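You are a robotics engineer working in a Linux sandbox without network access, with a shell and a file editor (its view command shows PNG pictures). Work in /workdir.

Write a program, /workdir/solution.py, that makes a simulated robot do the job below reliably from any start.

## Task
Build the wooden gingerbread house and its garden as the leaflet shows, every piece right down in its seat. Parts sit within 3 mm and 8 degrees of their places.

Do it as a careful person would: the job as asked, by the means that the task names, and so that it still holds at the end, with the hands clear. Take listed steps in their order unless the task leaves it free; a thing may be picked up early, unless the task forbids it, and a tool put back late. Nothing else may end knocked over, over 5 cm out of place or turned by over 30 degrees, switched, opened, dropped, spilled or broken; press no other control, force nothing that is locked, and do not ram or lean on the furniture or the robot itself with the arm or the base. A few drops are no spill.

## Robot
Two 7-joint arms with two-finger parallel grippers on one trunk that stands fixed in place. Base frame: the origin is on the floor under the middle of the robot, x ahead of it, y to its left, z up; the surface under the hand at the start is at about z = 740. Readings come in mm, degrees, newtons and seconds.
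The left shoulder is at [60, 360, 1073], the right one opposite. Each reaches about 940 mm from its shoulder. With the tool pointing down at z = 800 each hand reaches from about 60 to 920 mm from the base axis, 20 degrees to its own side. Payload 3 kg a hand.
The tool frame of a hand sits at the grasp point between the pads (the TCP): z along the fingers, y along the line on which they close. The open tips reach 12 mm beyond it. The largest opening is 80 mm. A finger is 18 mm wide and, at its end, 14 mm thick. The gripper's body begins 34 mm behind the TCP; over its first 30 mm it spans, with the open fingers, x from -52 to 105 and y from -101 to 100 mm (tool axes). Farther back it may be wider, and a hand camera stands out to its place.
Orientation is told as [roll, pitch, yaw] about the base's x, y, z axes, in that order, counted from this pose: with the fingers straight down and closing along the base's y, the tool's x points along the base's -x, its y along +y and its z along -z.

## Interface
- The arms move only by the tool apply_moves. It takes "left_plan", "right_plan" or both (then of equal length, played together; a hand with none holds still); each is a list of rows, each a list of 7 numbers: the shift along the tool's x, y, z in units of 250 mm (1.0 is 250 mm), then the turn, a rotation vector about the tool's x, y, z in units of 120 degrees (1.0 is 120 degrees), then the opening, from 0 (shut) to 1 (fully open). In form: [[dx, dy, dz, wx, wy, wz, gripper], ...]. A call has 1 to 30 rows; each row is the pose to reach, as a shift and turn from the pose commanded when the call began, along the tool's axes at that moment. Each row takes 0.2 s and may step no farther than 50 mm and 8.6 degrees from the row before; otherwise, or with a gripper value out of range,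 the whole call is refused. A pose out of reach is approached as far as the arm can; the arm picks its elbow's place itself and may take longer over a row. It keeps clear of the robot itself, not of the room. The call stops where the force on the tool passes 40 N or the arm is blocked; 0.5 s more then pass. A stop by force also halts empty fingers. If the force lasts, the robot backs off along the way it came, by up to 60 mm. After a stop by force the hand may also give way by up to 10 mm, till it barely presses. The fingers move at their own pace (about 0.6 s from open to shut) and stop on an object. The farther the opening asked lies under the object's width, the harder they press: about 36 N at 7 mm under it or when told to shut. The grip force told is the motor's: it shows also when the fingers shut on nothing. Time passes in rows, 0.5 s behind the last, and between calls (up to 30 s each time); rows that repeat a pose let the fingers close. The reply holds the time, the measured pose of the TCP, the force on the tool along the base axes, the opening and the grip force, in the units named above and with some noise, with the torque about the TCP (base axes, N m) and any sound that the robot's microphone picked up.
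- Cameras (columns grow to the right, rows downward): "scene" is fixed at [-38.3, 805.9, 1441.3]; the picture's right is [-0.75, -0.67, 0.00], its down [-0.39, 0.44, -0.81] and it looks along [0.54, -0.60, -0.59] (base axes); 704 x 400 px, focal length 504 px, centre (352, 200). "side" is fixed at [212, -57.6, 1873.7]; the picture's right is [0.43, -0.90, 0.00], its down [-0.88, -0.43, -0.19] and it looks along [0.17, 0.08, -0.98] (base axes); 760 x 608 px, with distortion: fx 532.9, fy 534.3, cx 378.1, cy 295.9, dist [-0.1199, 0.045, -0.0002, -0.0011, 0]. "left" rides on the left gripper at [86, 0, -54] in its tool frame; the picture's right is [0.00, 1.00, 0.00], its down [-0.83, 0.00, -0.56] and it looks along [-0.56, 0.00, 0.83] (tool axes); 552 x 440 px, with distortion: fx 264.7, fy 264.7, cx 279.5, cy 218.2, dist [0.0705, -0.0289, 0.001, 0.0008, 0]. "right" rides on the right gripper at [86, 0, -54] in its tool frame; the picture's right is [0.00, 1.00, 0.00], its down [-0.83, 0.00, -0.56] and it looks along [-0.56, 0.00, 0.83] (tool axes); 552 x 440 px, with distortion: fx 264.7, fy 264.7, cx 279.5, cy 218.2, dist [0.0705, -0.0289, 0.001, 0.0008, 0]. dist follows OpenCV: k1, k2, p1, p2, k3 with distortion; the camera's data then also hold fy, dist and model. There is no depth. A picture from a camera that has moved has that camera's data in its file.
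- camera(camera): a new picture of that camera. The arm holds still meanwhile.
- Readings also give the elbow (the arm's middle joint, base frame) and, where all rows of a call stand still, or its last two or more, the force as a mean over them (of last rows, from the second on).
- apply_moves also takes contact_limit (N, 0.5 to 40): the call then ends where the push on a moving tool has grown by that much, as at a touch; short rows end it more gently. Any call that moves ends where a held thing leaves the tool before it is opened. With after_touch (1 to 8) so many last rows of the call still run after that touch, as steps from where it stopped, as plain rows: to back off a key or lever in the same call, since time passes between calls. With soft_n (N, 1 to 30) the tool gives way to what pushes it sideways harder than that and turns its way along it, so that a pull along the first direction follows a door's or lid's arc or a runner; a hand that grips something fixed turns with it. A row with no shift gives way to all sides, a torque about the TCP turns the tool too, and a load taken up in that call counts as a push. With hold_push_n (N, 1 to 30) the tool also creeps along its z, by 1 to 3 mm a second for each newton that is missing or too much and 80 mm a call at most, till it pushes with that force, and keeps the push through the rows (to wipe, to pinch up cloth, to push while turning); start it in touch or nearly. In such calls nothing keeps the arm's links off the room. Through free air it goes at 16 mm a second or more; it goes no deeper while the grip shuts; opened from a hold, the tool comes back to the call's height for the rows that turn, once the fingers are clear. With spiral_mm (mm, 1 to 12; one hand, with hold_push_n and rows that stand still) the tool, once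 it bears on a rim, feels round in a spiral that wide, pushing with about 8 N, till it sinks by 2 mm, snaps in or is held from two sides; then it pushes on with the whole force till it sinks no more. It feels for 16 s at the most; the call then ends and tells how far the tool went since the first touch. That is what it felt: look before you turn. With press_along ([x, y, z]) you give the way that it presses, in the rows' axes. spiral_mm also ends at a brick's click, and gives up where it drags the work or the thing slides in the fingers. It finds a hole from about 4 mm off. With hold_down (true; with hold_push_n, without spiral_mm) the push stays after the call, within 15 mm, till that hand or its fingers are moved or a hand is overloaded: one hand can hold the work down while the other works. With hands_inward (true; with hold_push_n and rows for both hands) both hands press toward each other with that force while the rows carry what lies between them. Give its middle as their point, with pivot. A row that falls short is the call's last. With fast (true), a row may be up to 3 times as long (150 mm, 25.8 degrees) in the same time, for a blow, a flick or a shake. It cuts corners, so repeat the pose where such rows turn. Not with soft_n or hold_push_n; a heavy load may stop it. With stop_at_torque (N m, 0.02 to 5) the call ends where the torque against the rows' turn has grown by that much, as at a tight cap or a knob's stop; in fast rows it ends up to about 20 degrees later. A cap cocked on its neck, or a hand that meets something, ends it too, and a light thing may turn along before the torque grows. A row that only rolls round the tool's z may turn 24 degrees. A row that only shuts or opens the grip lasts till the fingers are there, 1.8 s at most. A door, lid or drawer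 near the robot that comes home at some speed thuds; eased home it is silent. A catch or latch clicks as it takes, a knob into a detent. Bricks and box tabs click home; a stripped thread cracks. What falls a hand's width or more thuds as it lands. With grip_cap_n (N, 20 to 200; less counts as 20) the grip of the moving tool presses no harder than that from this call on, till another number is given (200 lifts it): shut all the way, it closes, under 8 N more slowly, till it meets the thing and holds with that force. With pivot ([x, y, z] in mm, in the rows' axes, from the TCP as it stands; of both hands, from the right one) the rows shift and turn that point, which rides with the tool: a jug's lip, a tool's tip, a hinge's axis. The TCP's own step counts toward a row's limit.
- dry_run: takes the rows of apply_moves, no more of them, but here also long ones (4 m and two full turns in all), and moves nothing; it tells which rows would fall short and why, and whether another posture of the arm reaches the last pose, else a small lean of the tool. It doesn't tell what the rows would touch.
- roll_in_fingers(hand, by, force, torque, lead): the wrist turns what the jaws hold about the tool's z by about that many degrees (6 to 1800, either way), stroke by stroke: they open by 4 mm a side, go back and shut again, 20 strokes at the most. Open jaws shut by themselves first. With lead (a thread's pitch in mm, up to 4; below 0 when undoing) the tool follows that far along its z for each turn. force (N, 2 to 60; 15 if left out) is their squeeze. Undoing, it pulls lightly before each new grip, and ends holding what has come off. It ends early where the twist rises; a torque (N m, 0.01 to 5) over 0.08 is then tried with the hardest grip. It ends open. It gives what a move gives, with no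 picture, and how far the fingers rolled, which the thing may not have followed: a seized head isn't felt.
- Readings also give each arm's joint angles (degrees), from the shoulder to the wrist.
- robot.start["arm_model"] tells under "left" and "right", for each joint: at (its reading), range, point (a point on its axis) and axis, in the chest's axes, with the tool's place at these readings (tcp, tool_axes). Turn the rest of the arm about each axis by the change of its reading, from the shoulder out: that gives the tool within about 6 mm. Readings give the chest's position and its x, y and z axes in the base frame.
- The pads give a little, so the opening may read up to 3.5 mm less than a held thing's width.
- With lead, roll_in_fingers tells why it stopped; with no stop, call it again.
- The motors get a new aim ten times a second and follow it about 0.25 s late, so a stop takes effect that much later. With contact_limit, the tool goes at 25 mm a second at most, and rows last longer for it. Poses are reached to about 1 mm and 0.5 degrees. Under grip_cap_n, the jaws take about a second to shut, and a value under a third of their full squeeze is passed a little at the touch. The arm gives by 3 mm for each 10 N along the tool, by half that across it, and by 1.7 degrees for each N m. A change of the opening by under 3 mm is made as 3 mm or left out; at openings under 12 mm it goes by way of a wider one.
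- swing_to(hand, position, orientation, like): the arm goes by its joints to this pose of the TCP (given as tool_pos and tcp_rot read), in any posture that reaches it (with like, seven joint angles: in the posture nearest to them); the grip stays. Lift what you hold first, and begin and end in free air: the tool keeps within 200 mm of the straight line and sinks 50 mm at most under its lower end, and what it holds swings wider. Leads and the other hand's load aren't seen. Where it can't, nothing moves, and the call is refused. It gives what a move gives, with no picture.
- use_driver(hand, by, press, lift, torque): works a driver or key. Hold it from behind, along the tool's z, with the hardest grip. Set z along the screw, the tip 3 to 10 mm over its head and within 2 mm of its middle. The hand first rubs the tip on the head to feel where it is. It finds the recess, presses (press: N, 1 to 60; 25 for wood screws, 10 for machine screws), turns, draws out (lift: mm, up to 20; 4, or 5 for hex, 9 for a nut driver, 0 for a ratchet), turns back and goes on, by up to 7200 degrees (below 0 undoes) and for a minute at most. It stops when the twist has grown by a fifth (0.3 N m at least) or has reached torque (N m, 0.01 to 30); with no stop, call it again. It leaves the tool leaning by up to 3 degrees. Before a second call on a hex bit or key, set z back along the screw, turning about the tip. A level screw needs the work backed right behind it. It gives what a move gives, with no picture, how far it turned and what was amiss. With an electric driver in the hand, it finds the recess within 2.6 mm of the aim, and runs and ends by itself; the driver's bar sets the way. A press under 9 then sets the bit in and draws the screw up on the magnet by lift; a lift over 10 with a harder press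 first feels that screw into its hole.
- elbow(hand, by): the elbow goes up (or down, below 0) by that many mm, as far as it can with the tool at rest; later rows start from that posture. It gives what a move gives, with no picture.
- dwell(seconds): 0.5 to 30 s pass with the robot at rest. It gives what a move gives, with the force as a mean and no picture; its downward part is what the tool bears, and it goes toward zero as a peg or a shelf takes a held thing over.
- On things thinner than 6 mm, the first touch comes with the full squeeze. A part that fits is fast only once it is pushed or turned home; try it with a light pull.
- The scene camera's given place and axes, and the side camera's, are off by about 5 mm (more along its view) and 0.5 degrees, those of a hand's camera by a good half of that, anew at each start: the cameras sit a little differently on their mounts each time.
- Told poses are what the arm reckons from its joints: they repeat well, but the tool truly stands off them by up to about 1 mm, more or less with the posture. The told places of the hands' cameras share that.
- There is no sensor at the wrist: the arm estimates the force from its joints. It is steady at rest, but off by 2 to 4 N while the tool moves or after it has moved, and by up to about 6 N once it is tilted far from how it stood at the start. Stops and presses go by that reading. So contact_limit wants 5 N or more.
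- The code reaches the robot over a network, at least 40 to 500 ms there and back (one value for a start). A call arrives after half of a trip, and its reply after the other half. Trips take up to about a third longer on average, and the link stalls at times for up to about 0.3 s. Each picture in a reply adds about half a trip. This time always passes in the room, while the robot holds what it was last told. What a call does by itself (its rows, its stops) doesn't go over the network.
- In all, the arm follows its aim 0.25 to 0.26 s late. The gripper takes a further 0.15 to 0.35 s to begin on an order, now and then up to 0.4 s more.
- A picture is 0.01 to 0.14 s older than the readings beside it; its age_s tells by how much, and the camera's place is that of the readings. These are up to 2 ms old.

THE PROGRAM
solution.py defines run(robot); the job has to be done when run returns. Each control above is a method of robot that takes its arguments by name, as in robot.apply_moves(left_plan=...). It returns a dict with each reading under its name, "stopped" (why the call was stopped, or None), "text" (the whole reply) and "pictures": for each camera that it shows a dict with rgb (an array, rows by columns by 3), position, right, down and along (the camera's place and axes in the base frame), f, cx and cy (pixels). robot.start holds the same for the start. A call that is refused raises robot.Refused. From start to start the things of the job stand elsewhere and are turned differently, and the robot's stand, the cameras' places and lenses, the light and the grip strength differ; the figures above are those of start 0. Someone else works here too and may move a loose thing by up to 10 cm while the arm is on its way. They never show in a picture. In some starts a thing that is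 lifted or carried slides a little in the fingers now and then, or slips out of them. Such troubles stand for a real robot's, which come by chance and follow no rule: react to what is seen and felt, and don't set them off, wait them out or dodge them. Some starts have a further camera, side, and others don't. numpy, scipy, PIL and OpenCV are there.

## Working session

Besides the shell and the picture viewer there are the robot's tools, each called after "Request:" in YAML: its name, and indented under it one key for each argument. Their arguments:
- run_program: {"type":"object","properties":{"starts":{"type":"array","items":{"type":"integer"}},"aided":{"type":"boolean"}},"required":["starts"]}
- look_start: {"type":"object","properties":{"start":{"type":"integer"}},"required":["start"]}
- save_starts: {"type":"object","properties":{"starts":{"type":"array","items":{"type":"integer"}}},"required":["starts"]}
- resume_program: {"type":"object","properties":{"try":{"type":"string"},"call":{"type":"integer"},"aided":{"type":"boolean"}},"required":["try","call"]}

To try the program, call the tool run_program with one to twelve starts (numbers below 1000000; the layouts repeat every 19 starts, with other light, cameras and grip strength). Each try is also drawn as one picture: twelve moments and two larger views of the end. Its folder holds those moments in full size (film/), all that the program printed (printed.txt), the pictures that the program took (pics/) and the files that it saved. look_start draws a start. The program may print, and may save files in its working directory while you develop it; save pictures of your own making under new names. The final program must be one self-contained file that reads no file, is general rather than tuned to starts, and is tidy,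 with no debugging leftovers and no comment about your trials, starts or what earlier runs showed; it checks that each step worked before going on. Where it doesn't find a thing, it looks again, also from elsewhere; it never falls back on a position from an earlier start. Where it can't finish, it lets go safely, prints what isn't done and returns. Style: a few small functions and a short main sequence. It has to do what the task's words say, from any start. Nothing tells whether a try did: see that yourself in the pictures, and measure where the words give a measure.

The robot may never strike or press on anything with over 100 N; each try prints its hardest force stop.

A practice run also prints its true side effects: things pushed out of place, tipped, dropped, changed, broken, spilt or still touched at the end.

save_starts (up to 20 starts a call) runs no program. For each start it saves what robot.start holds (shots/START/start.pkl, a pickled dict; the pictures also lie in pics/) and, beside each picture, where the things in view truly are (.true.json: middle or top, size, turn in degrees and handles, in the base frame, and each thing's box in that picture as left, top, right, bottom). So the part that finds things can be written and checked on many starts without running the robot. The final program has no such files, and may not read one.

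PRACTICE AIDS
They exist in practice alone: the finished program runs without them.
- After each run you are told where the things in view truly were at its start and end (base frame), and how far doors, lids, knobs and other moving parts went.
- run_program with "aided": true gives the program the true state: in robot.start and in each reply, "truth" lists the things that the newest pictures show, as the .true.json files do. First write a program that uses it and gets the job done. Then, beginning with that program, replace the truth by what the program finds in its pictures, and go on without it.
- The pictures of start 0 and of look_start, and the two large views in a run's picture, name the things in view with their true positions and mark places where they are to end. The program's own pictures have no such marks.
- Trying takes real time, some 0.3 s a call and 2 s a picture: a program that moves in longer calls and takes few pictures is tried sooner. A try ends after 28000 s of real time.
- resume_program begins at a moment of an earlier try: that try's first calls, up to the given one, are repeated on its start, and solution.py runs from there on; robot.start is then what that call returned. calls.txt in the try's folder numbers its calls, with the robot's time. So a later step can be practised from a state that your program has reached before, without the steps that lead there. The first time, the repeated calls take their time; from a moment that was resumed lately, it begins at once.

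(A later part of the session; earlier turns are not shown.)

View /tmp/m.png

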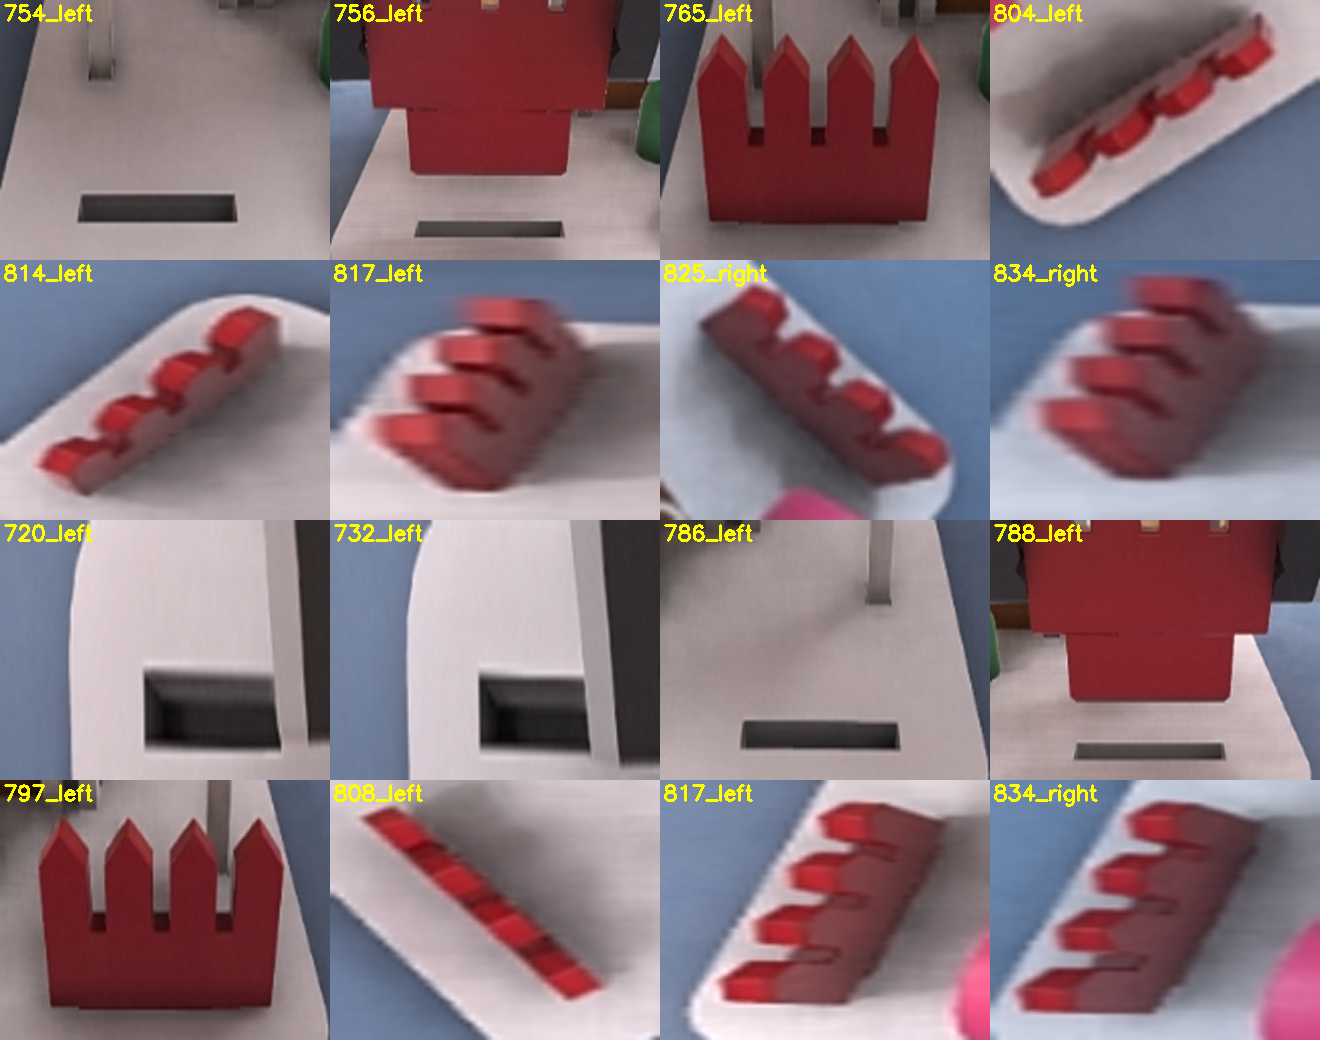

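Request:
run_program:
  starts: [52,53,56,57]
  aided: false

```text
start 52: the program ran to its end; ended at 1074 s after 782 calls; force stops 0; side effects: none; picture: runs/039_start52/film.png
truly, at the start (base frame, mm): snowy base board middle [681.0, -79.0, 749.0], turned 0.0 degrees; grooved corner post middle [698.0, -275.0, 787.0], turned -90.0 degrees; grooved corner post middle [698.0, -335.0, 787.0], turned -90.0 degrees; grooved corner post middle [698.0, -395.0, 787.0], turned -90.0 degrees; grooved corner post middle [698.0, -455.0, 787.0], turned -90.0 degrees; window wall middle [650.0, 186.0, 788.0], turned -96.0 degrees; window wall middle [700.0, 181.0, 788.0], turned -96.0 degrees; door gable middle [749.0, 176.0, 809.0], turned -96.0 degrees; door gable middle [799.0, 171.0, 809.0], turned -96.0 degrees; white ridge beam middle [497.0, 41.0, 753.0], turned 172.0 degrees; roof panel middle [535.0, 192.0, 756.0], turned 7.0 degrees; roof panel middle [667.0, 371.0, 756.0], turned -147.0 degrees; red chimney middle [843.0, -145.0, 763.0], turned 89.0 degrees; wooden lollipop middle [768.0, -315.0, 791.0], turned -90.0 degrees; wooden lollipop middle [768.0, -415.0, 791.0], turned -90.0 degrees; wooden gumdrop middle [593.0, -539.0, 756.0], turned -16.0 degrees
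truly, at the end (base frame, mm): snowy base board middle [681.0, -79.0, 749.0], turned 0.0 degrees; grooved corner post middle [627.0, 1.0, 787.0], turned -90.0 degrees; grooved corner post middle [737.0, 0.0, 787.0], turned 89.0 degrees; grooved corner post middle [626.0, -89.0, 787.0], turned 89.0 degrees; grooved corner post middle [736.0, -90.0, 787.0], turned -90.0 degrees; window wall middle [626.0, -44.0, 801.0], turned -91.0 degrees; window wall middle [736.0, -45.0, 801.0], turned -91.0 degrees; door gable middle [682.0, 1.0, 822.0], turned 180.0 degrees; door gable middle [682.0, -90.0, 822.0], turned 180.0 degrees; white ridge beam middle [682.0, -46.0, 883.0], turned 180.0 degrees; roof panel middle [732.0, -45.0, 868.0], turned 0.0 degrees; roof panel middle [633.0, -45.0, 868.0], turned 0.0 degrees; red chimney middle [682.0, -46.0, 908.0], turned 90.0 degrees; wooden lollipop middle [575.0, -124.0, 791.0], turned 0.0 degrees; wooden lollipop middle [787.0, -125.0, 791.0], turned 180.0 degrees; wooden gumdrop middle [708.0, -163.0, 762.0], turned -50.0 degrees
The house and its garden are built.

start 53: the program ran to its end; ended at 988 s after 773 calls; force stops 0; side effects: none; picture: runs/039_start53/film.png
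truly, at the start (base frame, mm): snowy base board middle [619.0, 53.0, 749.0], turned -100.0 degrees; grooved corner post middle [599.0, -181.0, 787.0], turned -90.0 degrees; grooved corner post middle [599.0, -241.0, 787.0], turned -90.0 degrees; grooved corner post middle [599.0, -301.0, 787.0], turned -90.0 degrees; grooved corner post middle [600.0, -361.0, 787.0], turned -90.0 degrees; window wall middle [589.0, 380.0, 788.0], turned -122.0 degrees; window wall middle [631.0, 353.0, 788.0], turned -122.0 degrees; door gable middle [673.0, 326.0, 809.0], turned -122.0 degrees; door gable middle [715.0, 299.0, 809.0], turned -122.0 degrees; white ridge beam middle [439.0, 108.0, 753.0], turned -21.0 degrees; roof panel middle [448.0, 293.0, 756.0], turned -165.0 degrees; roof panel middle [434.0, 449.0, 756.0], turned 1.0 degrees; red chimney middle [390.0, -235.0, 763.0], turned -44.0 degrees; wooden lollipop middle [669.0, -221.0, 791.0], turned -90.0 degrees; wooden lollipop middle [669.0, -321.0, 791.0], turned -90.0 degrees; wooden gumdrop middle [395.0, -286.0, 756.0], turned -2.0 degrees
truly, at the end (base frame, mm): snowy base board middle [619.0, 53.0, 749.0], turned -100.0 degrees; grooved corner post middle [707.0, 93.0, 787.0], turned 79.0 degrees; grooved corner post middle [688.0, -15.0, 787.0], turned -100.0 degrees; grooved corner post middle [619.0, 110.0, 787.0], turned -100.0 degrees; grooved corner post middle [599.0, 1.0, 787.0], turned -100.0 degrees; window wall middle [664.0, 101.0, 801.0], turned 170.0 degrees; window wall middle [644.0, -7.0, 801.0], turned 170.0 degrees; door gable middle [697.0, 39.0, 822.0], turned -100.0 degrees; door gable middle [609.0, 55.0, 822.0], turned -100.0 degrees; white ridge beam middle [654.0, 47.0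, 883.0], turned 79.0 degrees; roof panel middle [663.0, 96.0, 868.0], turned -101.0 degrees; roof panel middle [644.0, -2.0, 868.0], turned 79.0 degrees; red chimney middle [654.0, 47.0, 908.0], turned -101.0 degrees; wooden lollipop middle [593.0, 166.0, 791.0], turned -100.0 degrees; wooden lollipop middle [556.0, -43.0, 791.0], turned -100.0 degrees; wooden gumdrop middle [532.0, 42.0, 762.0], turned -48.0 degrees
The house and its garden are built.

start 56: the program ran to its end; ended at 1515 s after 817 calls; force stops 0; side effects: none; picture: runs/039_start56/film.png
truly, at the start (base frame, mm): snowy base board middle [665.0, 94.0, 749.0], turned -80.0 degrees; grooved corner post middle [644.0, -130.0, 787.0], turned -92.0 degrees; grooved corner post middle [641.0, -190.0, 787.0], turned -92.0 degrees; grooved corner post middle [639.0, -250.0, 787.0], turned -92.0 degrees; grooved corner post middle [637.0, -310.0, 787.0], turned -92.0 degrees; window wall middle [651.0, 377.0, 788.0], turned -85.0 degrees; window wall middle [701.0, 381.0, 788.0], turned -85.0 degrees; door gable middle [751.0, 385.0, 809.0], turned -85.0 degrees; door gable middle [801.0, 389.0, 809.0], turned -85.0 degrees; white ridge beam middle [490.0, -5.0, 753.0], turned -10.0 degrees; roof panel middle [481.0, 325.0, 756.0], turned 170.0 degrees; roof panel middle [506.0, 478.0, 756.0], turned 179.0 degrees; red chimney middle [578.0, -456.0, 763.0], turned -80.0 degrees; wooden lollipop middle [712.0, -173.0, 791.0], turned -92.0 degrees; wooden lollipop middle [708.0, -273.0, 791.0], turned -92.0 degrees; wooden gumdrop middle [426.0, 174.0, 756.0], turned -84.0 degrees
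truly, at the end (base frame, mm): snowy base board middle [665.0, 94.0, 749.0], turned -80.0 degrees; grooved corner post middle [734.0, 162.0, 787.0], turned -170.0 degrees; grooved corner post middle [753.0, 54.0, 787.0], turned -170.0 degrees; grooved corner post middle [645.0, 146.0, 787.0], turned -81.0 degrees; grooved corner post middle [664.0, 38.0, 787.0], turned -80.0 degrees; window wall middle [689.0, 154.0, 801.0], turned -170.0 degrees; window wall middle [709.0, 46.0, 801.0], turned 11.0 degrees; door gable middle [744.0, 108.0, 822.0], turned -80.0 degrees; door gable middle [655.0, 91.0, 822.0], turned -80.0 degrees; white ridge beam middle [699.0, 100.0, 883.0], turned 101.0 degrees; roof panel middle [709.0, 51.0, 868.0], turned -79.0 degrees; roof panel middle [691.0, 149.0, 868.0], turned 101.0 degrees; red chimney middle [699.0, 99.0, 908.0], turned 10.0 degrees; wooden lollipop middle [601.0, 190.0, 791.0], turned -80.0 degrees; wooden lollipop middle [639.0, -18.0, 791.0], turned -80.0 degrees; wooden gumdrop middle [613.0, 113.0, 762.0], turned -74.0 degrees
Trouble: the gable slipped out of the fingers.
The house and its garden are built.

start 57: the program ran to its end; ended at 1263 s after 787 calls; force stops 0; side effects: none; picture: runs/039_start57/film.png
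truly, at the start (base frame, mm): snowy base board middle [541.0, 78.0, 749.0], turned -86.0 degrees; grooved corner post middle [548.0, -125.0, 787.0], turned -90.0 degrees; grooved corner post middle [548.0, -185.0, 787.0], turned -90.0 degrees; grooved corner post middle [548.0, -245.0, 787.0], turned -90.0 degrees; grooved corner post middle [548.0, -305.0, 787.0], turned -90.0 degrees; window wall middle [534.0, 326.0, 788.0], turned -77.0 degrees; window wall middle [582.0, 338.0, 788.0], turned -77.0 degrees; door gable middle [631.0, 349.0, 809.0], turned -77.0 degrees; door gable middle [680.0, 360.0, 809.0], turned -77.0 degrees; white ridge beam middle [362.0, 146.0, 753.0], turned -14.0 degrees; roof panel middle [403.0, 339.0, 756.0], turned -19.0 degrees; roof panel middle [576.0, 555.0, 756.0], turned -56.0 degrees; red chimney middle [356.0, -199.0, 763.0], turned -59.0 degrees; wooden lollipop middle [618.0, -165.0, 791.0], turned -90.0 degrees; wooden lollipop middle [618.0, -265.0, 791.0], turned -90.0 degrees; wooden gumdrop middle [695.0, -229.0, 756.0], turned -172.0 degrees
truly, at the end (base frame, mm): snowy base board middle [541.0, 78.0, 749.0], turned -86.0 degrees; grooved corner post middle [616.0, 139.0, 787.0], turned -86.0 degrees; grooved corner post middle [625.0, 29.0, 787.0], turned -175.0 degrees; grooved corner post middle [527.0, 132.0, 787.0], turned 94.0 degrees; grooved corner post middle [534.0, 22.0, 787.0], turned -86.0 degrees; window wall middle [571.0, 135.0, 801.0], turned -176.0 degrees; window wall middle [580.0, 25.0, 801.0], turned 4.0 degrees; door gable middle [620.0, 84.0, 822.0], turned -86.0 degrees; door gable middle [530.0, 78.0, 822.0], turned -86.0 degrees; white ridge beam middle [575.0, 81.0, 883.0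], turned 94.0 degrees; roof panel middle [579.0, 32.0, 868.0], turned 94.0 degrees; roof panel middle [572.0, 130.0, 868.0], turned -86.0 degrees; red chimney middle [576.0, 81.0, 908.0], turned 94.0 degrees; wooden lollipop middle [488.0, 180.0, 791.0], turned -86.0 degrees; wooden lollipop middle [503.0, -31.0, 791.0], turned -86.0 degrees; wooden gumdrop middle [495.0, 47.0, 762.0], turned 7.0 degrees
The house and its garden are built.
```

```bash
cd /workdir/dev; cat <<'EOF' | OMP_NUM_THREADS=1 python chk.py
52 681 -79 0 627 1 787 737 0 787 626 -89 787 736 -90 787 626 -44 801 736 -45 801 682 1 822 682 -90 822 682 -46 883 732 -45 868 633 -45 868 682 -46 908 575 -124 791 787 -125 791 708 -163 762
53 619 53 -100 707 93 787 688 -15 787 619 110 787 599 1 787 664 101 801 644 -7 801 697 39 822 609 55 822 654 47 883 663 96 868 644 -2 868 654 47 908 593 166 791 556 -43 791 532 42 762
56 665 94 -80 734 162 787 753 54 787 645 146 787 664 38 787 689 154 801 709 46 801 744 108 822 655 91 822 699 100 883 709 51 868 691 149 868 699 99 908 601 190 791 639 -18 791 613 113 762
57 541 78 -86 616 139 787 625 29 787 527 132 787 534 22 787 571 135 801 580 25 801 620 84 822 530 78 822 575 81 883 579 32 868 572 130 868 576 81 908 488 180 791 503 -31 791 495 47 762
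EOF
OMP_NUM_THREADS=1 python fin3.py 039_start52 681 -79 0 039_start53 619 53 -100 039_start56 665 94 -80 039_start57 541 78 -86; OMP_NUM_THREADS=1 python fin2.py 039_start52 681 -79 0 039_start53 619 53 -100 039_start56 665 94 -80 039_start57 541 78 -86 >/dev/null; cmp ../solution.py final_a.py; cmp ../solution.py ../runs/039_start52/solution.py
```

```text
52 [0.6 0.8 0.4 0.6 0.5 0.7 0.5 1.5 2.5 2.5 1.6 2.5 0.9 0.6 1. ] max 2.5
53 [0.6 0.4 1.1 0.5 0.7 0.5 0.8 0.4 1.4 2.  1.6 1.4 1.1 0.6 0.9] max 2.0
56 [0.3 0.5 0.6 0.9 0.8 0.2 0.4 1.3 1.4 2.  1.4 1.8 1.1 0.8 1.2] max 2.0
57 [0.8 0.2 0.1 1.1 1.  0.7 0.8 1.3 1.6 1.  1.4 1.4 0.7 1.  1.3] max 1.6
039_start52 9 [ 0.1  0.9 -1.4] 0° 0.73 | [ 0.9  0.3 -1.4] 1° 0.79 | [-0.3  0.5  0.1] 1° 0.83 | [ 0.3 -0.   0.5] 1° 0.82 | [-0.5  0.2  0.5] 1° 0.81 | [-0.8  0.1  1.6] 1° 0.76 |
039_start53 10 [-0.1  0.1 -0.4] 1° 0.94 | [-0.   0.5 -0.2] 0° 0.95 | [ 0.2 -0.4 -0.4] 1° 0.96 | [ 0.3 -0.2 -0.4] 0° 0.96 | [ 0.1  0.1 -0.9] 0° 0.77 | [-0.3  0.3 -1.4] 1° 0.74 |
039_start56 9 [-0.7 -0.2  0.5] 0° 0.93 | [-0.9 -0.3  0.5] 1° 0.94 | [-0.8  0.1  0.3] 0° 0.94 | [-0.7 -0.4  0.2] 1° 0.93 | [-0.4 -0.1 -0.7] 1° 0.79 | [-0.7 -0.1  0.2] 0° 0.77 |
039_start57 10 [ 0.1  0.2 -0.9] 1° 0.94 | [ 0.2  0.2 -1. ] 0° 0.93 | [ 0.1  0.  -0.6] 1° 0.96 | [ 0.1  0.1 -1.4] 1° 0.95 | [ 0.2 -0.1 -1.8] 1° 0.72 | [ 0.5  0.2 -2.1] 1° 0.72 |
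```

View /tmp/m.png

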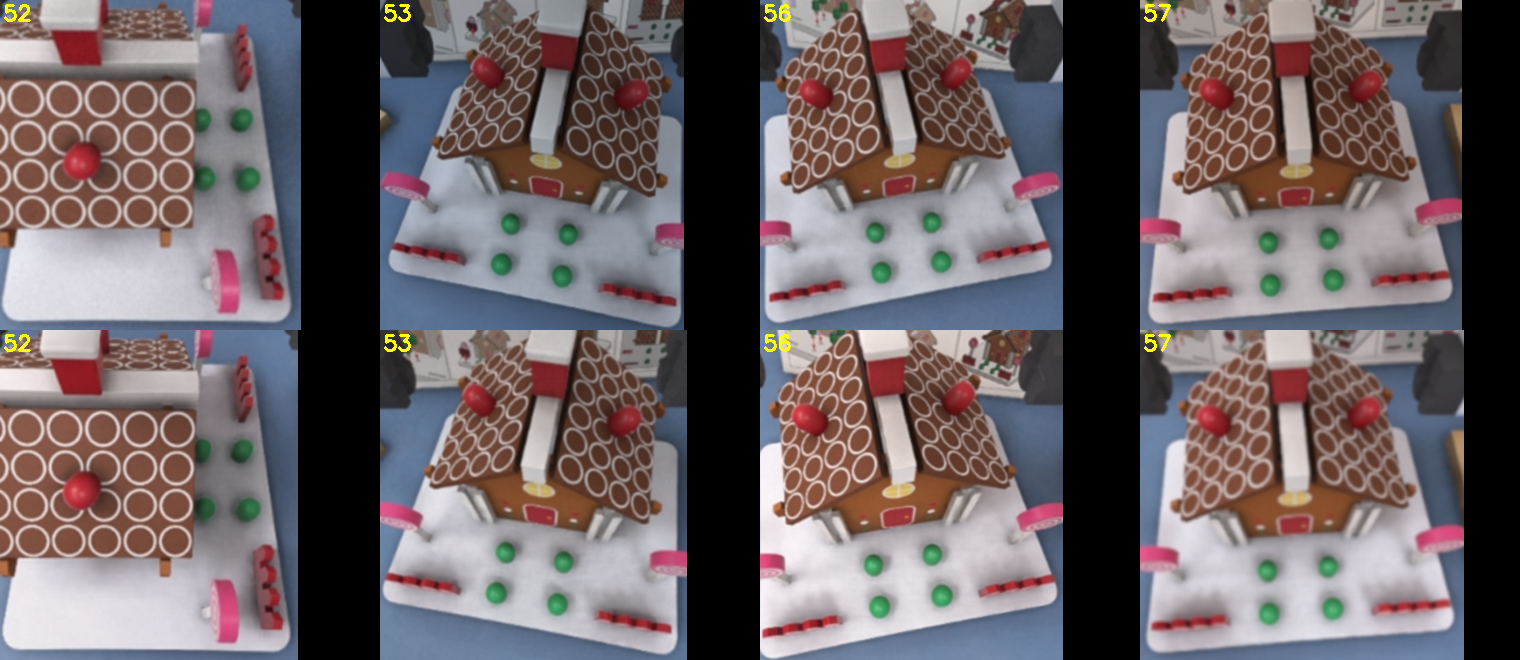

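```bash
cd /workdir/dev; grep -n "#" ../solution.py | grep -v "# -----" | cut -c1-150; grep -n -i -E "trial|earlier run|start [0-9]|debug|todo|practice|truth" ../solution.py; sed -n 131,160p p2_models.py; sed -n 1,44p p5_plan.py
```

```text
224:DECK = 18.0                     # thickness of the base board, the tray and the rack
225:SLOPE = 35.0                    # of the roof
227:CHROMAS = np.array([            # of these colours: log r/g and log b/g against the table's top, and their spread
305:SEATS = {      # on the base board, in the leaflet's order; the garden lies toward -y
341:STOCK = {      # what each deck holds before the work begins
357:DOWN = turn(Y, 180)             # the tool frame with the fingers straight down
358:MOUNT = shift(86, 0, -54) @ turn(Y, -34.2) @ turn(Z, 90)        # the hand's camera in the tool frame, as told
366:WRIST = Solids([lathe([(42, -50), (55, -35), (55, 45)])[::2],      # z runs along the wrist's hinge, x toward the elbow
369:PADS = Shape([(BLACK, apply(half, box(8.8, (39.8, 49), (-4.8, 9.9)))) for half in HALF_TURNS], step=1.0)   # when open
744:        self.limits[3, 0] = 30          # beyond this the elbow turns over
822:        self.hold, self.doubt = None, 0     # the load's pose in the hand, and how far that may be off
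823:        self.pressed = False                # whether the load has been pressed against something
925:        self.depth = depth          # of a place: how far a part sinks into it
926:        self.place = None           # of a part: the place that it is in
927:        self.urgent = False         # of a part: others have been taken down to get at it
928:        self.misses = 0             # of a part: how often the fingers failed to get it
955:    frame: np.ndarray           # the tool's pose in the part's frame
958:    play: float = 0.25          # degrees by which the part may lean between the pads
961:SPARE = 8.0                     # by which the fingers open wider than a part
962:SHORT = 3.0                     # by which a part may be let fall into a spare hole
963:ROUGH = 20.0                    # the play of a grip in which the part's pose is not known
1159:Way = collections.namedtuple('Way', 'cost twin out')    # twin turns the part's frame for a grip; out is where to leave
1323:    detour = 16 if kind in PLATES else 6        # the rack's slots are tight and have no lead-in
1419:SURVEY = [      # the left hand's views of the table: x, y, yaw and pitch
1421:AROUND = [      # its views of a point: distance, yaw and pitch
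1424:STAND_INS = {'lollipop': 'chimney', 'chimney': 'lollipop'}      # parts with the same peg
1425:MARGINS = (2.5, 0, -3)                  # kept round the palm's rough model: as a rule, and where nothing else will do
1426:LEVEL = [3, 3, 0.5, 0.1, 0.1, 3]        # how far a thing that rests on a level top may be off: shifts and turns
1427:SEATED = [0.6, 0.6, 0.3, 0.7, 0.7, 2]   # the same for a part in its place,
1428:RAISED = [0.5, 0.5, 2.5, 1, 1, 2]       # for one that may not be right down,
1429:LEANING = [1.5, 1.5, 1.5, 2, 2, 2]      # for one that leans on something,
1430:FREE = [4, 4, 4, 8, 8, 8]               # and for one that has only just been found
1439:        self.seats, self.stores = [], []        # the places where parts belong, and those where they can wait
1440:        self.lost, self.failures = [], []       # parts to be looked for, and poses of the tool that did not work
1953:    sure, least = (0.85, 0.6) if part.kind in PLATES else (0.7, 0.36)       # a plate seen edge-on matches easily
1954:    if max(play, doubt) < 1 and not hand.pressed:                           # left alone, a part only slides down
2118:MOST_TRIES, MOST_TROUBLES = 16, 12      # for one seat, and in the whole job
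2283:    except Exception as error:      # whatever ends the work, the hands still have to let go safely
         **dict.fromkeys(STOCK, shift(z=DECK)[None]), 'leaflet': pose()[None]}


# ---------------------------------------------------------------- the hand

OPEN = 80.0
DOWN = turn(Y, 180)             # the tool frame with the fingers straight down
MOUNT = shift(86, 0, -54) @ turn(Y, -34.2) @ turn(Z, 90)        # the hand's camera in the tool frame, as told
FINGER = Shape([(BLACK, box(9.3, (0, 14), (-7, 12))),
                (BLACK, np.r_[box(9.5, (8, 14), (-7, 0)), box(11, (12, 26), (-36, -22))])])
PALM = Shape([(BLACK, body) for body in (
    np.r_[box(22, 75, (-40, -34)), box(15, 93, (-40, -34)), box(16, 101, (-70, -42)), box(32, 104, (-112, -70)),
          box((-52, -28), 15, (-84, -43))],
    box(35, 92, (-152, -100)), slab([(73, -60), (92, -46), (110, -70), (90, -86)], 15),
    slab([(28, -86), (80, -68), (84, -78), (30, -99)], 7), lathe([(46, -100), (46, -295)]))], step=4.0)
WRIST = Solids([lathe([(42, -50), (55, -35), (55, 45)])[::2],      # z runs along the wrist's hinge, x toward the elbow
                np.r_[lathe([(55, 40), (55, 105), (42, 132)])[::2], apply(turn(Y, 90), lathe([(57, 250)]))[::2]]])
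PALM_FACE = Solids([box(22, 101, (-40, -34))])
PADS = Shape([(BLACK, apply(half, box(8.8, (39.8, 49), (-4.8, 9.9)))) for half in HALF_TURNS], step=1.0)   # when open


def finger_frames(width):
    return [half @ shift(y=width / 2) for half in HALF_TURNS]


def hand_bodies(width):
    return [(PALM, pose())] + [(FINGER, frame) for frame in finger_frames(width)]


# ---------------------------------------------------------------- things and grips

class Thing:
    """A deck, a part or a place for a part, with its pose relative to whatever carries it."""

    def __init__(self, kind, local, carrier=None, depth=0.0):
        self.kind, self.shape, self.local, self.carrier = kind, SHAPES[kind], local, carrier
        self.depth = depth          # of a place: how far a part sinks into it
        self.place = None           # of a part: the place that it is in
        self.urgent = False         # of a part: others have been taken down to get at it
        self.misses = 0             # of a part: how often the fingers failed to get it

    @property
    def frame(self):
        return self.carrier.frame @ self.local if self.carrier else self.local

    @property
    def middle(self):
        return apply(self.frame, self.shape.middle)

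    def put(self, frame, carrier):
        self.carrier, self.local = carrier, inverse(carrier.frame) @ frame if carrier else frame

    @property
    def way_out(self):
        """The direction in which a part leaves this place, or the place that it is in."""
        return unit((self.place or self).frame[:3, 2] + Z) if (self.place or self).depth else Z


def nearest_twin(kind, frame, reference):
    """Of the poses in which a part looks the same, the one that is turned least from the reference."""
    twins = [frame @ twin for twin in SYMMETRIES[kind]]
    return max(twins, key=lambda twin: np.trace(twin[:3, :3].T @ reference[:3, :3]))


@dataclasses.dataclass(eq=False)
class Grip:
    frame: np.ndarray           # the tool's pose in the part's frame
    width: float
    cost: float = 0.0
    play: float = 0.25          # degrees by which the part may lean between the pads


SPARE = 8.0                     # by which the fingers open wider than a part
```

```bash
cd /workdir/dev; sed -n '135,239p;300,499p' p5_plan.py | grep -v '#D$'
```

```text
    """Grips from all sides across a part, which turns somehow as the fingers close on it."""
    cloud, widest, result = apply(part.frame, part.shape.cloud), 25 if part.kind in PLATES else 72, []
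    points = np.unique([part.shape.middle] + [point for point, _, _ in PINCHES[part.kind]], axis=0)
    for point, yaw, tilt in itertools.product(apply(part.frame, points), range(0, 360, 15), (-30, 0, 25, 45)):
        tool = pose(point, bearing[:3, :3]) @ turn(Z, yaw) @ turn(Y, tilt) @ DOWN
        local = apply(inverse(tool), cloud)
        span = local[(np.abs(local[:, 0]) < 13) & (local[:, 2] < 14), 1]
        width = int(np.ptp(span)) + 2
        centred = tool @ shift(y=(span.min() + span.max()) / 2)
        tool, share = drawn_back(centred, width, room) if width < widest else (None, 1)
        if tool is not None:
            lever = np.linalg.norm((point - part.middle)[:2])
            result.append(Grip(inverse(part.frame) @ tool, width, share + width / 12 + lever / 25, ROUGH))
    return result


@functools.cache
def usual_grips(kind):
    """The grips for a part that stands, and those for one that lies on the table."""
    lying = [shift(z=TABLE_Z) @ rest for rest in RESTS[kind] if abs(rest[2, 2]) < 0.5]
    return sum((fitted_grips(kind, frame, Room([(SHAPES[kind], frame)])) for frame in lying), UPRIGHT_GRIPS[kind])


# ---------------------------------------------------------------- free ways

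class Room:
    """What a hand has to keep clear of: the table, and shapes each with its pose."""

    def __init__(self, solids):
        clouds = [apply(frame, shape.cloud) for shape, frame in solids]
        self.cloud = np.concatenate([np.zeros((1, 3)), *clouds]).T.astype(np.float32)
        self.flats = [(shape, inverse(frame)) for shape, frame in solids if shape in map(SHAPES.get, FIXTURES)]

    def clearance(self, solids, frame, enough=16):
        corners = apply(frame, solids.corners)
        low, high = corners.min(0) - enough, corners.max(0) + enough
        near = self.cloud[:, ((self.cloud > low[:, None]) & (self.cloud < high[:, None])).all(0)].T
        near = apply(inverse(frame), near)
        near = near[((near > solids.corners.min(0) - enough) & (near < solids.corners.max(0) + enough)).all(1)]
        return min(corners[:, 2].min() - TABLE_Z, solids.distances(near).min(initial=enough),
                   *[shape.distances(apply(to_shape, corners)).min() for shape, to_shape in self.flats])

    def sweep(self, solids, start, end, enough):
        """The clearance all along the straight way between two poses that are turned alike."""
        way = (end - start)[:3, 3] @ start[:3, :3]
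        return self.clearance(swept(solids, *way.round()), start, max(enough, 0))


@functools.lru_cache(2000)
def swept(solids, *way):
    """The space that these bodies pass through when they are shifted this way."""
    return Solids([np.r_[hull.points, hull.points + way] for hull in solids.hulls])


def slides_off(tool, way_out):
    """Tells whether open fingers can leave a part in this direction."""
    return abs(tool[:3, 1] @ way_out) < 0.1 and tool[:3, 2] @ way_out < -0.4


def backed(tool, distance, way_out):
    """The pose this far along the way by which an open hand comes to a part and leaves it."""
    back = 0 if slides_off(tool, way_out) else min(distance, 25)
    return shift(*(distance - back) * way_out) @ tool @ shift(z=-back)


def strain(margins):
    return np.where(margins > 2, (np.maximum(20 - margins, 0) / 9) ** 2, np.inf)


def route(hand, room, end, load=None, start=None, straight=False):
    """Poses that lead the hand to the end, with its load (a shape and its pose) over whatever stands on the way.

    Either every joint turns the direct way, or the hand goes straight.
    """
    start, first = (hand.frame, hand.joints) if start is None else (start, hand.chain.solve(start[None])[0][0])
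    six, last = twist(inverse(start) @ end), hand.chain.alike(hand.chain.solve(end[None])[0][0], first)
    count = int(max(np.linalg.norm(six[:3]) / 33, np.linalg.norm(six[3:]) / 6.5, np.abs(last - first).max() / 9)) + 2
    angles = np.linspace(first, last, count)
    line = [start @ untwist(share * six) for share in np.linspace(0, 1, count)]
    across = np.array([start, *(line if straight else hand.chain.forward(angles)[0])[1:-1], end])
    across[:, 2, 3] = np.linspace(start[2, 3], end[2, 3], count)
    movers = [(PALM, pose()), (fingers(round(max(hand.width, hand.opening))), pose())] + [load] * bool(load)

    def free_height(tool, joints):
        bodies = [(solids, tool @ local) for solids, local in movers] + [(WRIST, hand.chain.wrist(tool, joints))]
        for lift in np.arange(0, 1170 - tool[2, 3], 12):
            if all(room.clearance(solids, shift(z=lift) @ frame) >= 15 for solids, frame in bodies):
                return tool[2, 3] + lift
        return tool[2, 3]

    heights = maximum_filter1d(list(map(free_height, across, angles)), 3)
    across[:, 2, 3] = np.minimum(np.maximum.accumulate(heights), np.maximum.accumulate(heights[::-1])[::-1])
    return [*across, end]


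def sampled(poses, count=10):
    return [poses[k] for k in np.linspace(0, len(poses) - 1, count).astype(int)]


def viewpoint(point, distance, yaw, pitch):
    """The tool's pose at which its camera looks at the point."""
    tool = turn(Z, yaw) @ turn(Y, pitch) @ DOWN
    return shift(*(point - apply(tool @ MOUNT, distance * Z))) @ tool


        cases = [case for holder, grip in holds if holder is hand for case in access.cases(grip)]
        if not cases:
            continue
        tools = np.array([tool for _, _, tool in cases])
        joints, margins = hand.chain.solve(tools)
        costs = (np.degrees(np.arccos(np.minimum(-tools[:, 2, 2], 1))) / 30) ** 2 + strain(margins)
        for k in np.argsort(costs):
            grip, number, tool = cases[k]
            least = result[hand, grip].cost if (hand, grip) in result else np.inf
            if costs[k] < least and costs[k] + (way := access.best_way(grip, number)).cost < least:
                gap = access.room.clearance(WRIST, hand.chain.wrist(tool, joints[k]), 40)
                cost = costs[k] + way.cost + ((40 - gap) / 12) ** 2
                if gap > 4 + site.margin and cost < least:
                    result[hand, grip] = way._replace(cost=cost)
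    return result


def ways_to_pick(site, part, solids, rough=False):
    if part.carrier in site.hands:
        held = dataclasses.replace(part.carrier.grip, frame=inverse(part.local), cost=0)
        return {(part.carrier, held): Way(0, pose(), Z)} if rough or held.play < ROUGH else {}
    grips = UPRIGHT_GRIPS[part.kind] if part.frame[2, 2] > 0.5 else []
    if not part.place:
        room = Room([*solids, (part.shape, part.frame)])
        if rough:
            grips = rough_grips(part, room, site.decks['board'].frame)
        else:
            grips = grips + fitted_grips(part.kind, part.frame, room)
    return ways_to_hold(site, part, list(itertools.product(site.hands, grips)), solids)


def spare_holes(site, kind):
    return [place for place in site.stores if place.kind == kind and site.is_empty(place)]


def steady_rests(kind):
    return [rest for rest in RESTS[kind] if rest[2, 2] > 0.9] if kind == 'roof' else \
        [rest for rest in RESTS[kind] if abs(rest[2, 2]) < 0.5 or rest[2, 2] > 0.9 and kind == 'beam']


def lowered(shape, frame, points):
    """The shape turned as in this pose, over the origin and with the lowest of these points at z = 0."""
    frame = pose(rotation=frame[:3, :3]) @ shift(*-shape.middle)
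    return shift(z=-apply(frame, points)[:, 2].min()) @ frame


def spare_spots(site, kind, rests, solids, count):
    """Poses just above free spots of the table, in which a part rests in one of these ways; the roomiest first."""
    room, spots = Room(solids), []
    for x, y in RANDOM.uniform((site.bounds[0, 0] + 40, -550), (700, 550), (80 * count, 2)):
        frame = shift(x, y, TABLE_Z + 2) @ turn(Z, RANDOM.uniform(0, 360)) @ rests[RANDOM.integers(len(rests))]
        if len(spots) < 3 * count and site.on_table(apply(frame, SHAPES[kind].corners), 35).all():
            if room.clearance(SHAPES[kind], shift(z=18) @ frame, 20) >= 19.9:
                spots.append((room.clearance(SHAPES[kind], shift(z=60) @ frame, 62), Thing(kind, frame)))
    return [spot for _, spot in sorted(spots, key=lambda pair: -pair[0])[:count]]


def hands_apart(giver, taker):
    """Tells whether two hands with these grips can come to a part and leave it without touching each other."""
    other = inverse(giver.frame) @ taker.frame
    if np.linalg.norm(other[:3, 3]) < 22 or other[2, 2] > 0.3:
        return False
    room = Room([(shape, shift(z=1500) @ frame) for shape, frame in hand_bodies(giver.width + SPARE)])
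    return all(room.clearance(solids, shift(z=1500 + leave) @ other @ shift(z=-come)) > gap
               for come, leave in ((0, 0), (30, 0), (70, 0), (0, 30), (0, 70))
               for solids, gap in ((PALM, 14), (fingers(taker.width + SPARE), 5)))


def meeting(room, giver, giver_grip, taker, taker_grip, shape):
    """A pose in the air at which both hands reach a part with these grips, and its cost."""
    count = 3000
    frames = placed(Rotation.random(count, RANDOM).as_matrix(), np.tile(shape.middle, (count, 1)),
                    RANDOM.uniform((380, -200, 900), (640, 200, 1080), (count, 3)))
    ends = [(hand, frames @ grip.frame) for hand, grip in ((giver, giver_grip), (taker, taker_grip))]
    costs = sum(4 * np.maximum(tools[:, 2, 2] + 0.5, 0) ** 2 + 4 * np.maximum(hand.sign * tools[:, 1, 2] + 0.4, 0) ** 2
                for hand, tools in ends) + (frames[:, 2, 3] - 900) / 100
    picks = np.argsort(costs)[:120]
    costs = costs[picks] + sum(strain(hand.chain.solve(tools[picks] @ shift(z=-40))[1] - 5) for hand, tools in ends)
    for cost, k in sorted(zip(costs, picks))[:30]:
        bodies = [(shape, frames[k])] + [(PALM, tools[k] @ shift(z=-back)) for _, tools in ends for back in (0, 80)]
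        if cost < np.inf and all(room.clearance(*body, 40) >= 40 for body in bodies):
            if all(room.clearance(WRIST, hand.chain.wrist(tools[k], hand.chain.solve(tools[k][None])[0][0]), 30) >= 30
                   for hand, tools in ends):
                return frames[k], cost
    return None, np.inf


def handovers(part, start, onward, solids, count=5):
    """Legs at whose end the other hand takes the part."""
    pairs = [(way.cost + grip.cost + cost + 10, hand, grip, way, taker,
              Grip(twin @ taken.frame, taken.width, 0, taken.play))
             for (hand, grip), way in start.items() for (taker, taken), cost in onward.items() if taker is not hand
             for twin in SYMMETRIES[part.kind][::len(SYMMETRIES[part.kind]) // 5 + 1]]
    pairs.sort(key=lambda pair: pair[0] + 3 * (pair[2].frame[:3, 2] @ pair[5].frame[:3, 2]))
    room, legs, possible = Room(solids), [], (pair for pair in pairs[:4000] if hands_apart(pair[2], pair[5]))
    for cost, hand, grip, way, taker, taken in itertools.islice(possible, 3 * count):
        frame, extra = meeting(room, hand, grip, taker, taken, part.shape) if len(legs) < count else (None, np.inf)
        if frame is not None:
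            legs.append(Leg(cost + extra, hand, grip, way, Thing(part.kind, frame), Way(0, pose(), Z), (taker, taken)))
    return legs


def plan(site, part, goal):
    """The first leg of the easiest way to the goal: direct, or by a spare hole, a free spot or the other hand."""
    solids, kind = site.solids(part), part.kind
    start, onward, legs = ways_to_pick(site, part, solids), {}, []
    detour = 16 if kind in PLATES else 6        # the rack's slots are tight and have no lead-in

    def consider(place, grips):
        ways = ways_to_hold(site, place, {*start, *onward, *itertools.product(site.hands, grips)}, solids)
        exits = [ways[hold].cost + onward[hold] for hold in ways if hold in onward]
        beyond = 0 if place is goal else detour + min(exits, default=np.inf)
        for (hand, grip), way in ways.items() if beyond < np.inf else ():
            cost = way.cost + grip.cost + beyond
            onward[hand, grip] = min(cost, onward.get((hand, grip), np.inf))
            if (hand, grip) in start:
                legs.append(Leg(cost + start[hand, grip].cost, hand, grip, start[hand, grip], place, way))

    holes = [place for place in spare_holes(site, kind) if place is not goal]
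    for places, grips, margin in (([goal], UPRIGHT_GRIPS[kind], 10), (holes, UPRIGHT_GRIPS[kind], 22),
                                  ([goal, *holes[:2]], usual_grips(kind), 22)):
        for place in places if start else ():
            consider(place, grips)
        if not onward:
            return None
        if leg := first_in_reach(site, part, legs, min(onward.values()) + margin):
            return leg
    for place in spare_spots(site, kind, steady_rests(kind), solids, 24):
        if len({leg.place for leg in legs if not leg.place.depth}) < 4:
            consider(place, [])
    return first_in_reach(site, part, legs + handovers(part, start, onward, solids), np.inf)


def plan_away(site, part, holes=True):
    """A leg that takes a part to a spare hole or a free spot; failing all else in a rough grip, turned as it is."""
    solids, kind = site.solids(part), part.kind
    anyhow = [[lowered(part.shape, part.frame, part.shape.corners)]] * (not part.place)
    if part.carrier in site.hands:
        tips = apply(inverse(part.local), fingers(OPEN).corners)
        anyhow.append([lowered(part.shape, DOWN @ part.local, np.r_[part.shape.corners, tips])])
    for rough in (False, True)[:1 if part.place else 2]:
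        start = ways_to_pick(site, part, solids, rough)
        start = dict(sorted(start.items(), key=lambda item: item[1].cost + item[0][1].cost)[:40])
        for rests in ([None] * holes + [steady_rests(kind)]) * (not rough) + anyhow if start else ():
            places = spare_spots(site, kind, rests, solids, 10) if rests else spare_holes(site, kind)
            legs = [Leg(start[hand, grip].cost + grip.cost + way.cost, hand, grip, start[hand, grip], place, way)
                    for place in places for (hand, grip), way in ways_to_hold(site, place, start, solids).items()]
            if leg := first_in_reach(site, part, legs, np.inf):
                return leg
    return None


def drag_spots(site, part, room):
    """Spots nearby to which a lying plate can be dragged without meeting anything; the nearest first."""
    centre, moves = pose(part.middle), RANDOM.normal(size=(500, 6)) * (60, 60, 0, 0, 0, 30)
    for six in sorted(moves[np.abs(moves[:, 5]) < 65], key=np.linalg.norm):
        path = [centre @ untwist(share * six) @ inverse(centre) @ part.frame for share in np.linspace(0.1, 1, 8)]
        middle = part.middle + six[:3]
        end = rested(part.shape, path[-1], site.level_at(middle[None])[0])
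        if site.on_table(middle, 60) and end[2, 3] < middle[2] + 2 \
                and all(room.clearance(part.shape, shift(z=2.5) @ frame, 1) > 0 for frame in [end, *path]):
            yield Thing(part.kind, end)


def plan_drag(site, part):
    """A leg that drags a lying plate, under two fingertips, to a spot where it can be gripped."""
    solids, up = site.solids(part), part.frame[:3, 1] * np.sign(part.frame[2, 1])
    if part.kind not in PLATES or part.carrier or up[2] < 0.85:
        return None
    face = inverse(part.frame) @ pose(part.middle + 3 * up, Rotation.align_vectors([up], [Z])[0].as_matrix())
    grips = [Grip(face @ grip.frame, grip.width, 0, ROUGH) for yaw in range(0, 360, 20)
             for grip in upright_grips(24, 0, (-25, 0, 25, 40), yaw=yaw, floor=1)]
    start, legs = ways_to_hold(site, part, list(itertools.product(site.hands, grips)), solids), []
    for number, spot in enumerate(itertools.islice(drag_spots(site, part, Room(solids)), 60 if start else 0)):
        if len({leg.place for leg in legs}) > 5:
            break
        onward = [way.cost + grip.cost for (_, grip), way in ways_to_pick(site, spot, solids).items()]
        for hold, way in ways_to_hold(site, spot, start, solids).items() if onward else ():
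            cost = start[hold].cost + way.cost + 2 * min(onward) + number / 6
            legs.append(Leg(cost, *hold, start[hold], spot, way, drags=True))
    return first_in_reach(site, part, legs, np.inf)


def first_in_reach(site, part, legs, limit):
    """The cheapest leg under the limit that the robot says it can follow; the others tried are taken off the list."""
    legs.sort(key=lambda leg: leg.cost)
    for leg in [leg for leg in legs[:25] if leg.cost < limit]:
        hand, poses, room = leg.hand, [], Room(site.solids(part))
        site.park(site.other(hand))
        stops = (part, leg.start, None), (leg.place, leg.end, (part.shape, inverse(leg.grip.frame)))
        for place, way, load in stops[part.carrier is hand:]:
            tool = place.frame @ way.twin @ leg.grip.frame
            above = shift(*(max(place.depth, 25) + 55) * way.out) @ tool
            poses += sampled(route(hand, room, above, load, poses[-1] if poses else None)[:-1]) + [tool, above]
        if hand.reaches(poses):
            return leg
        del legs[0]
    return None
```

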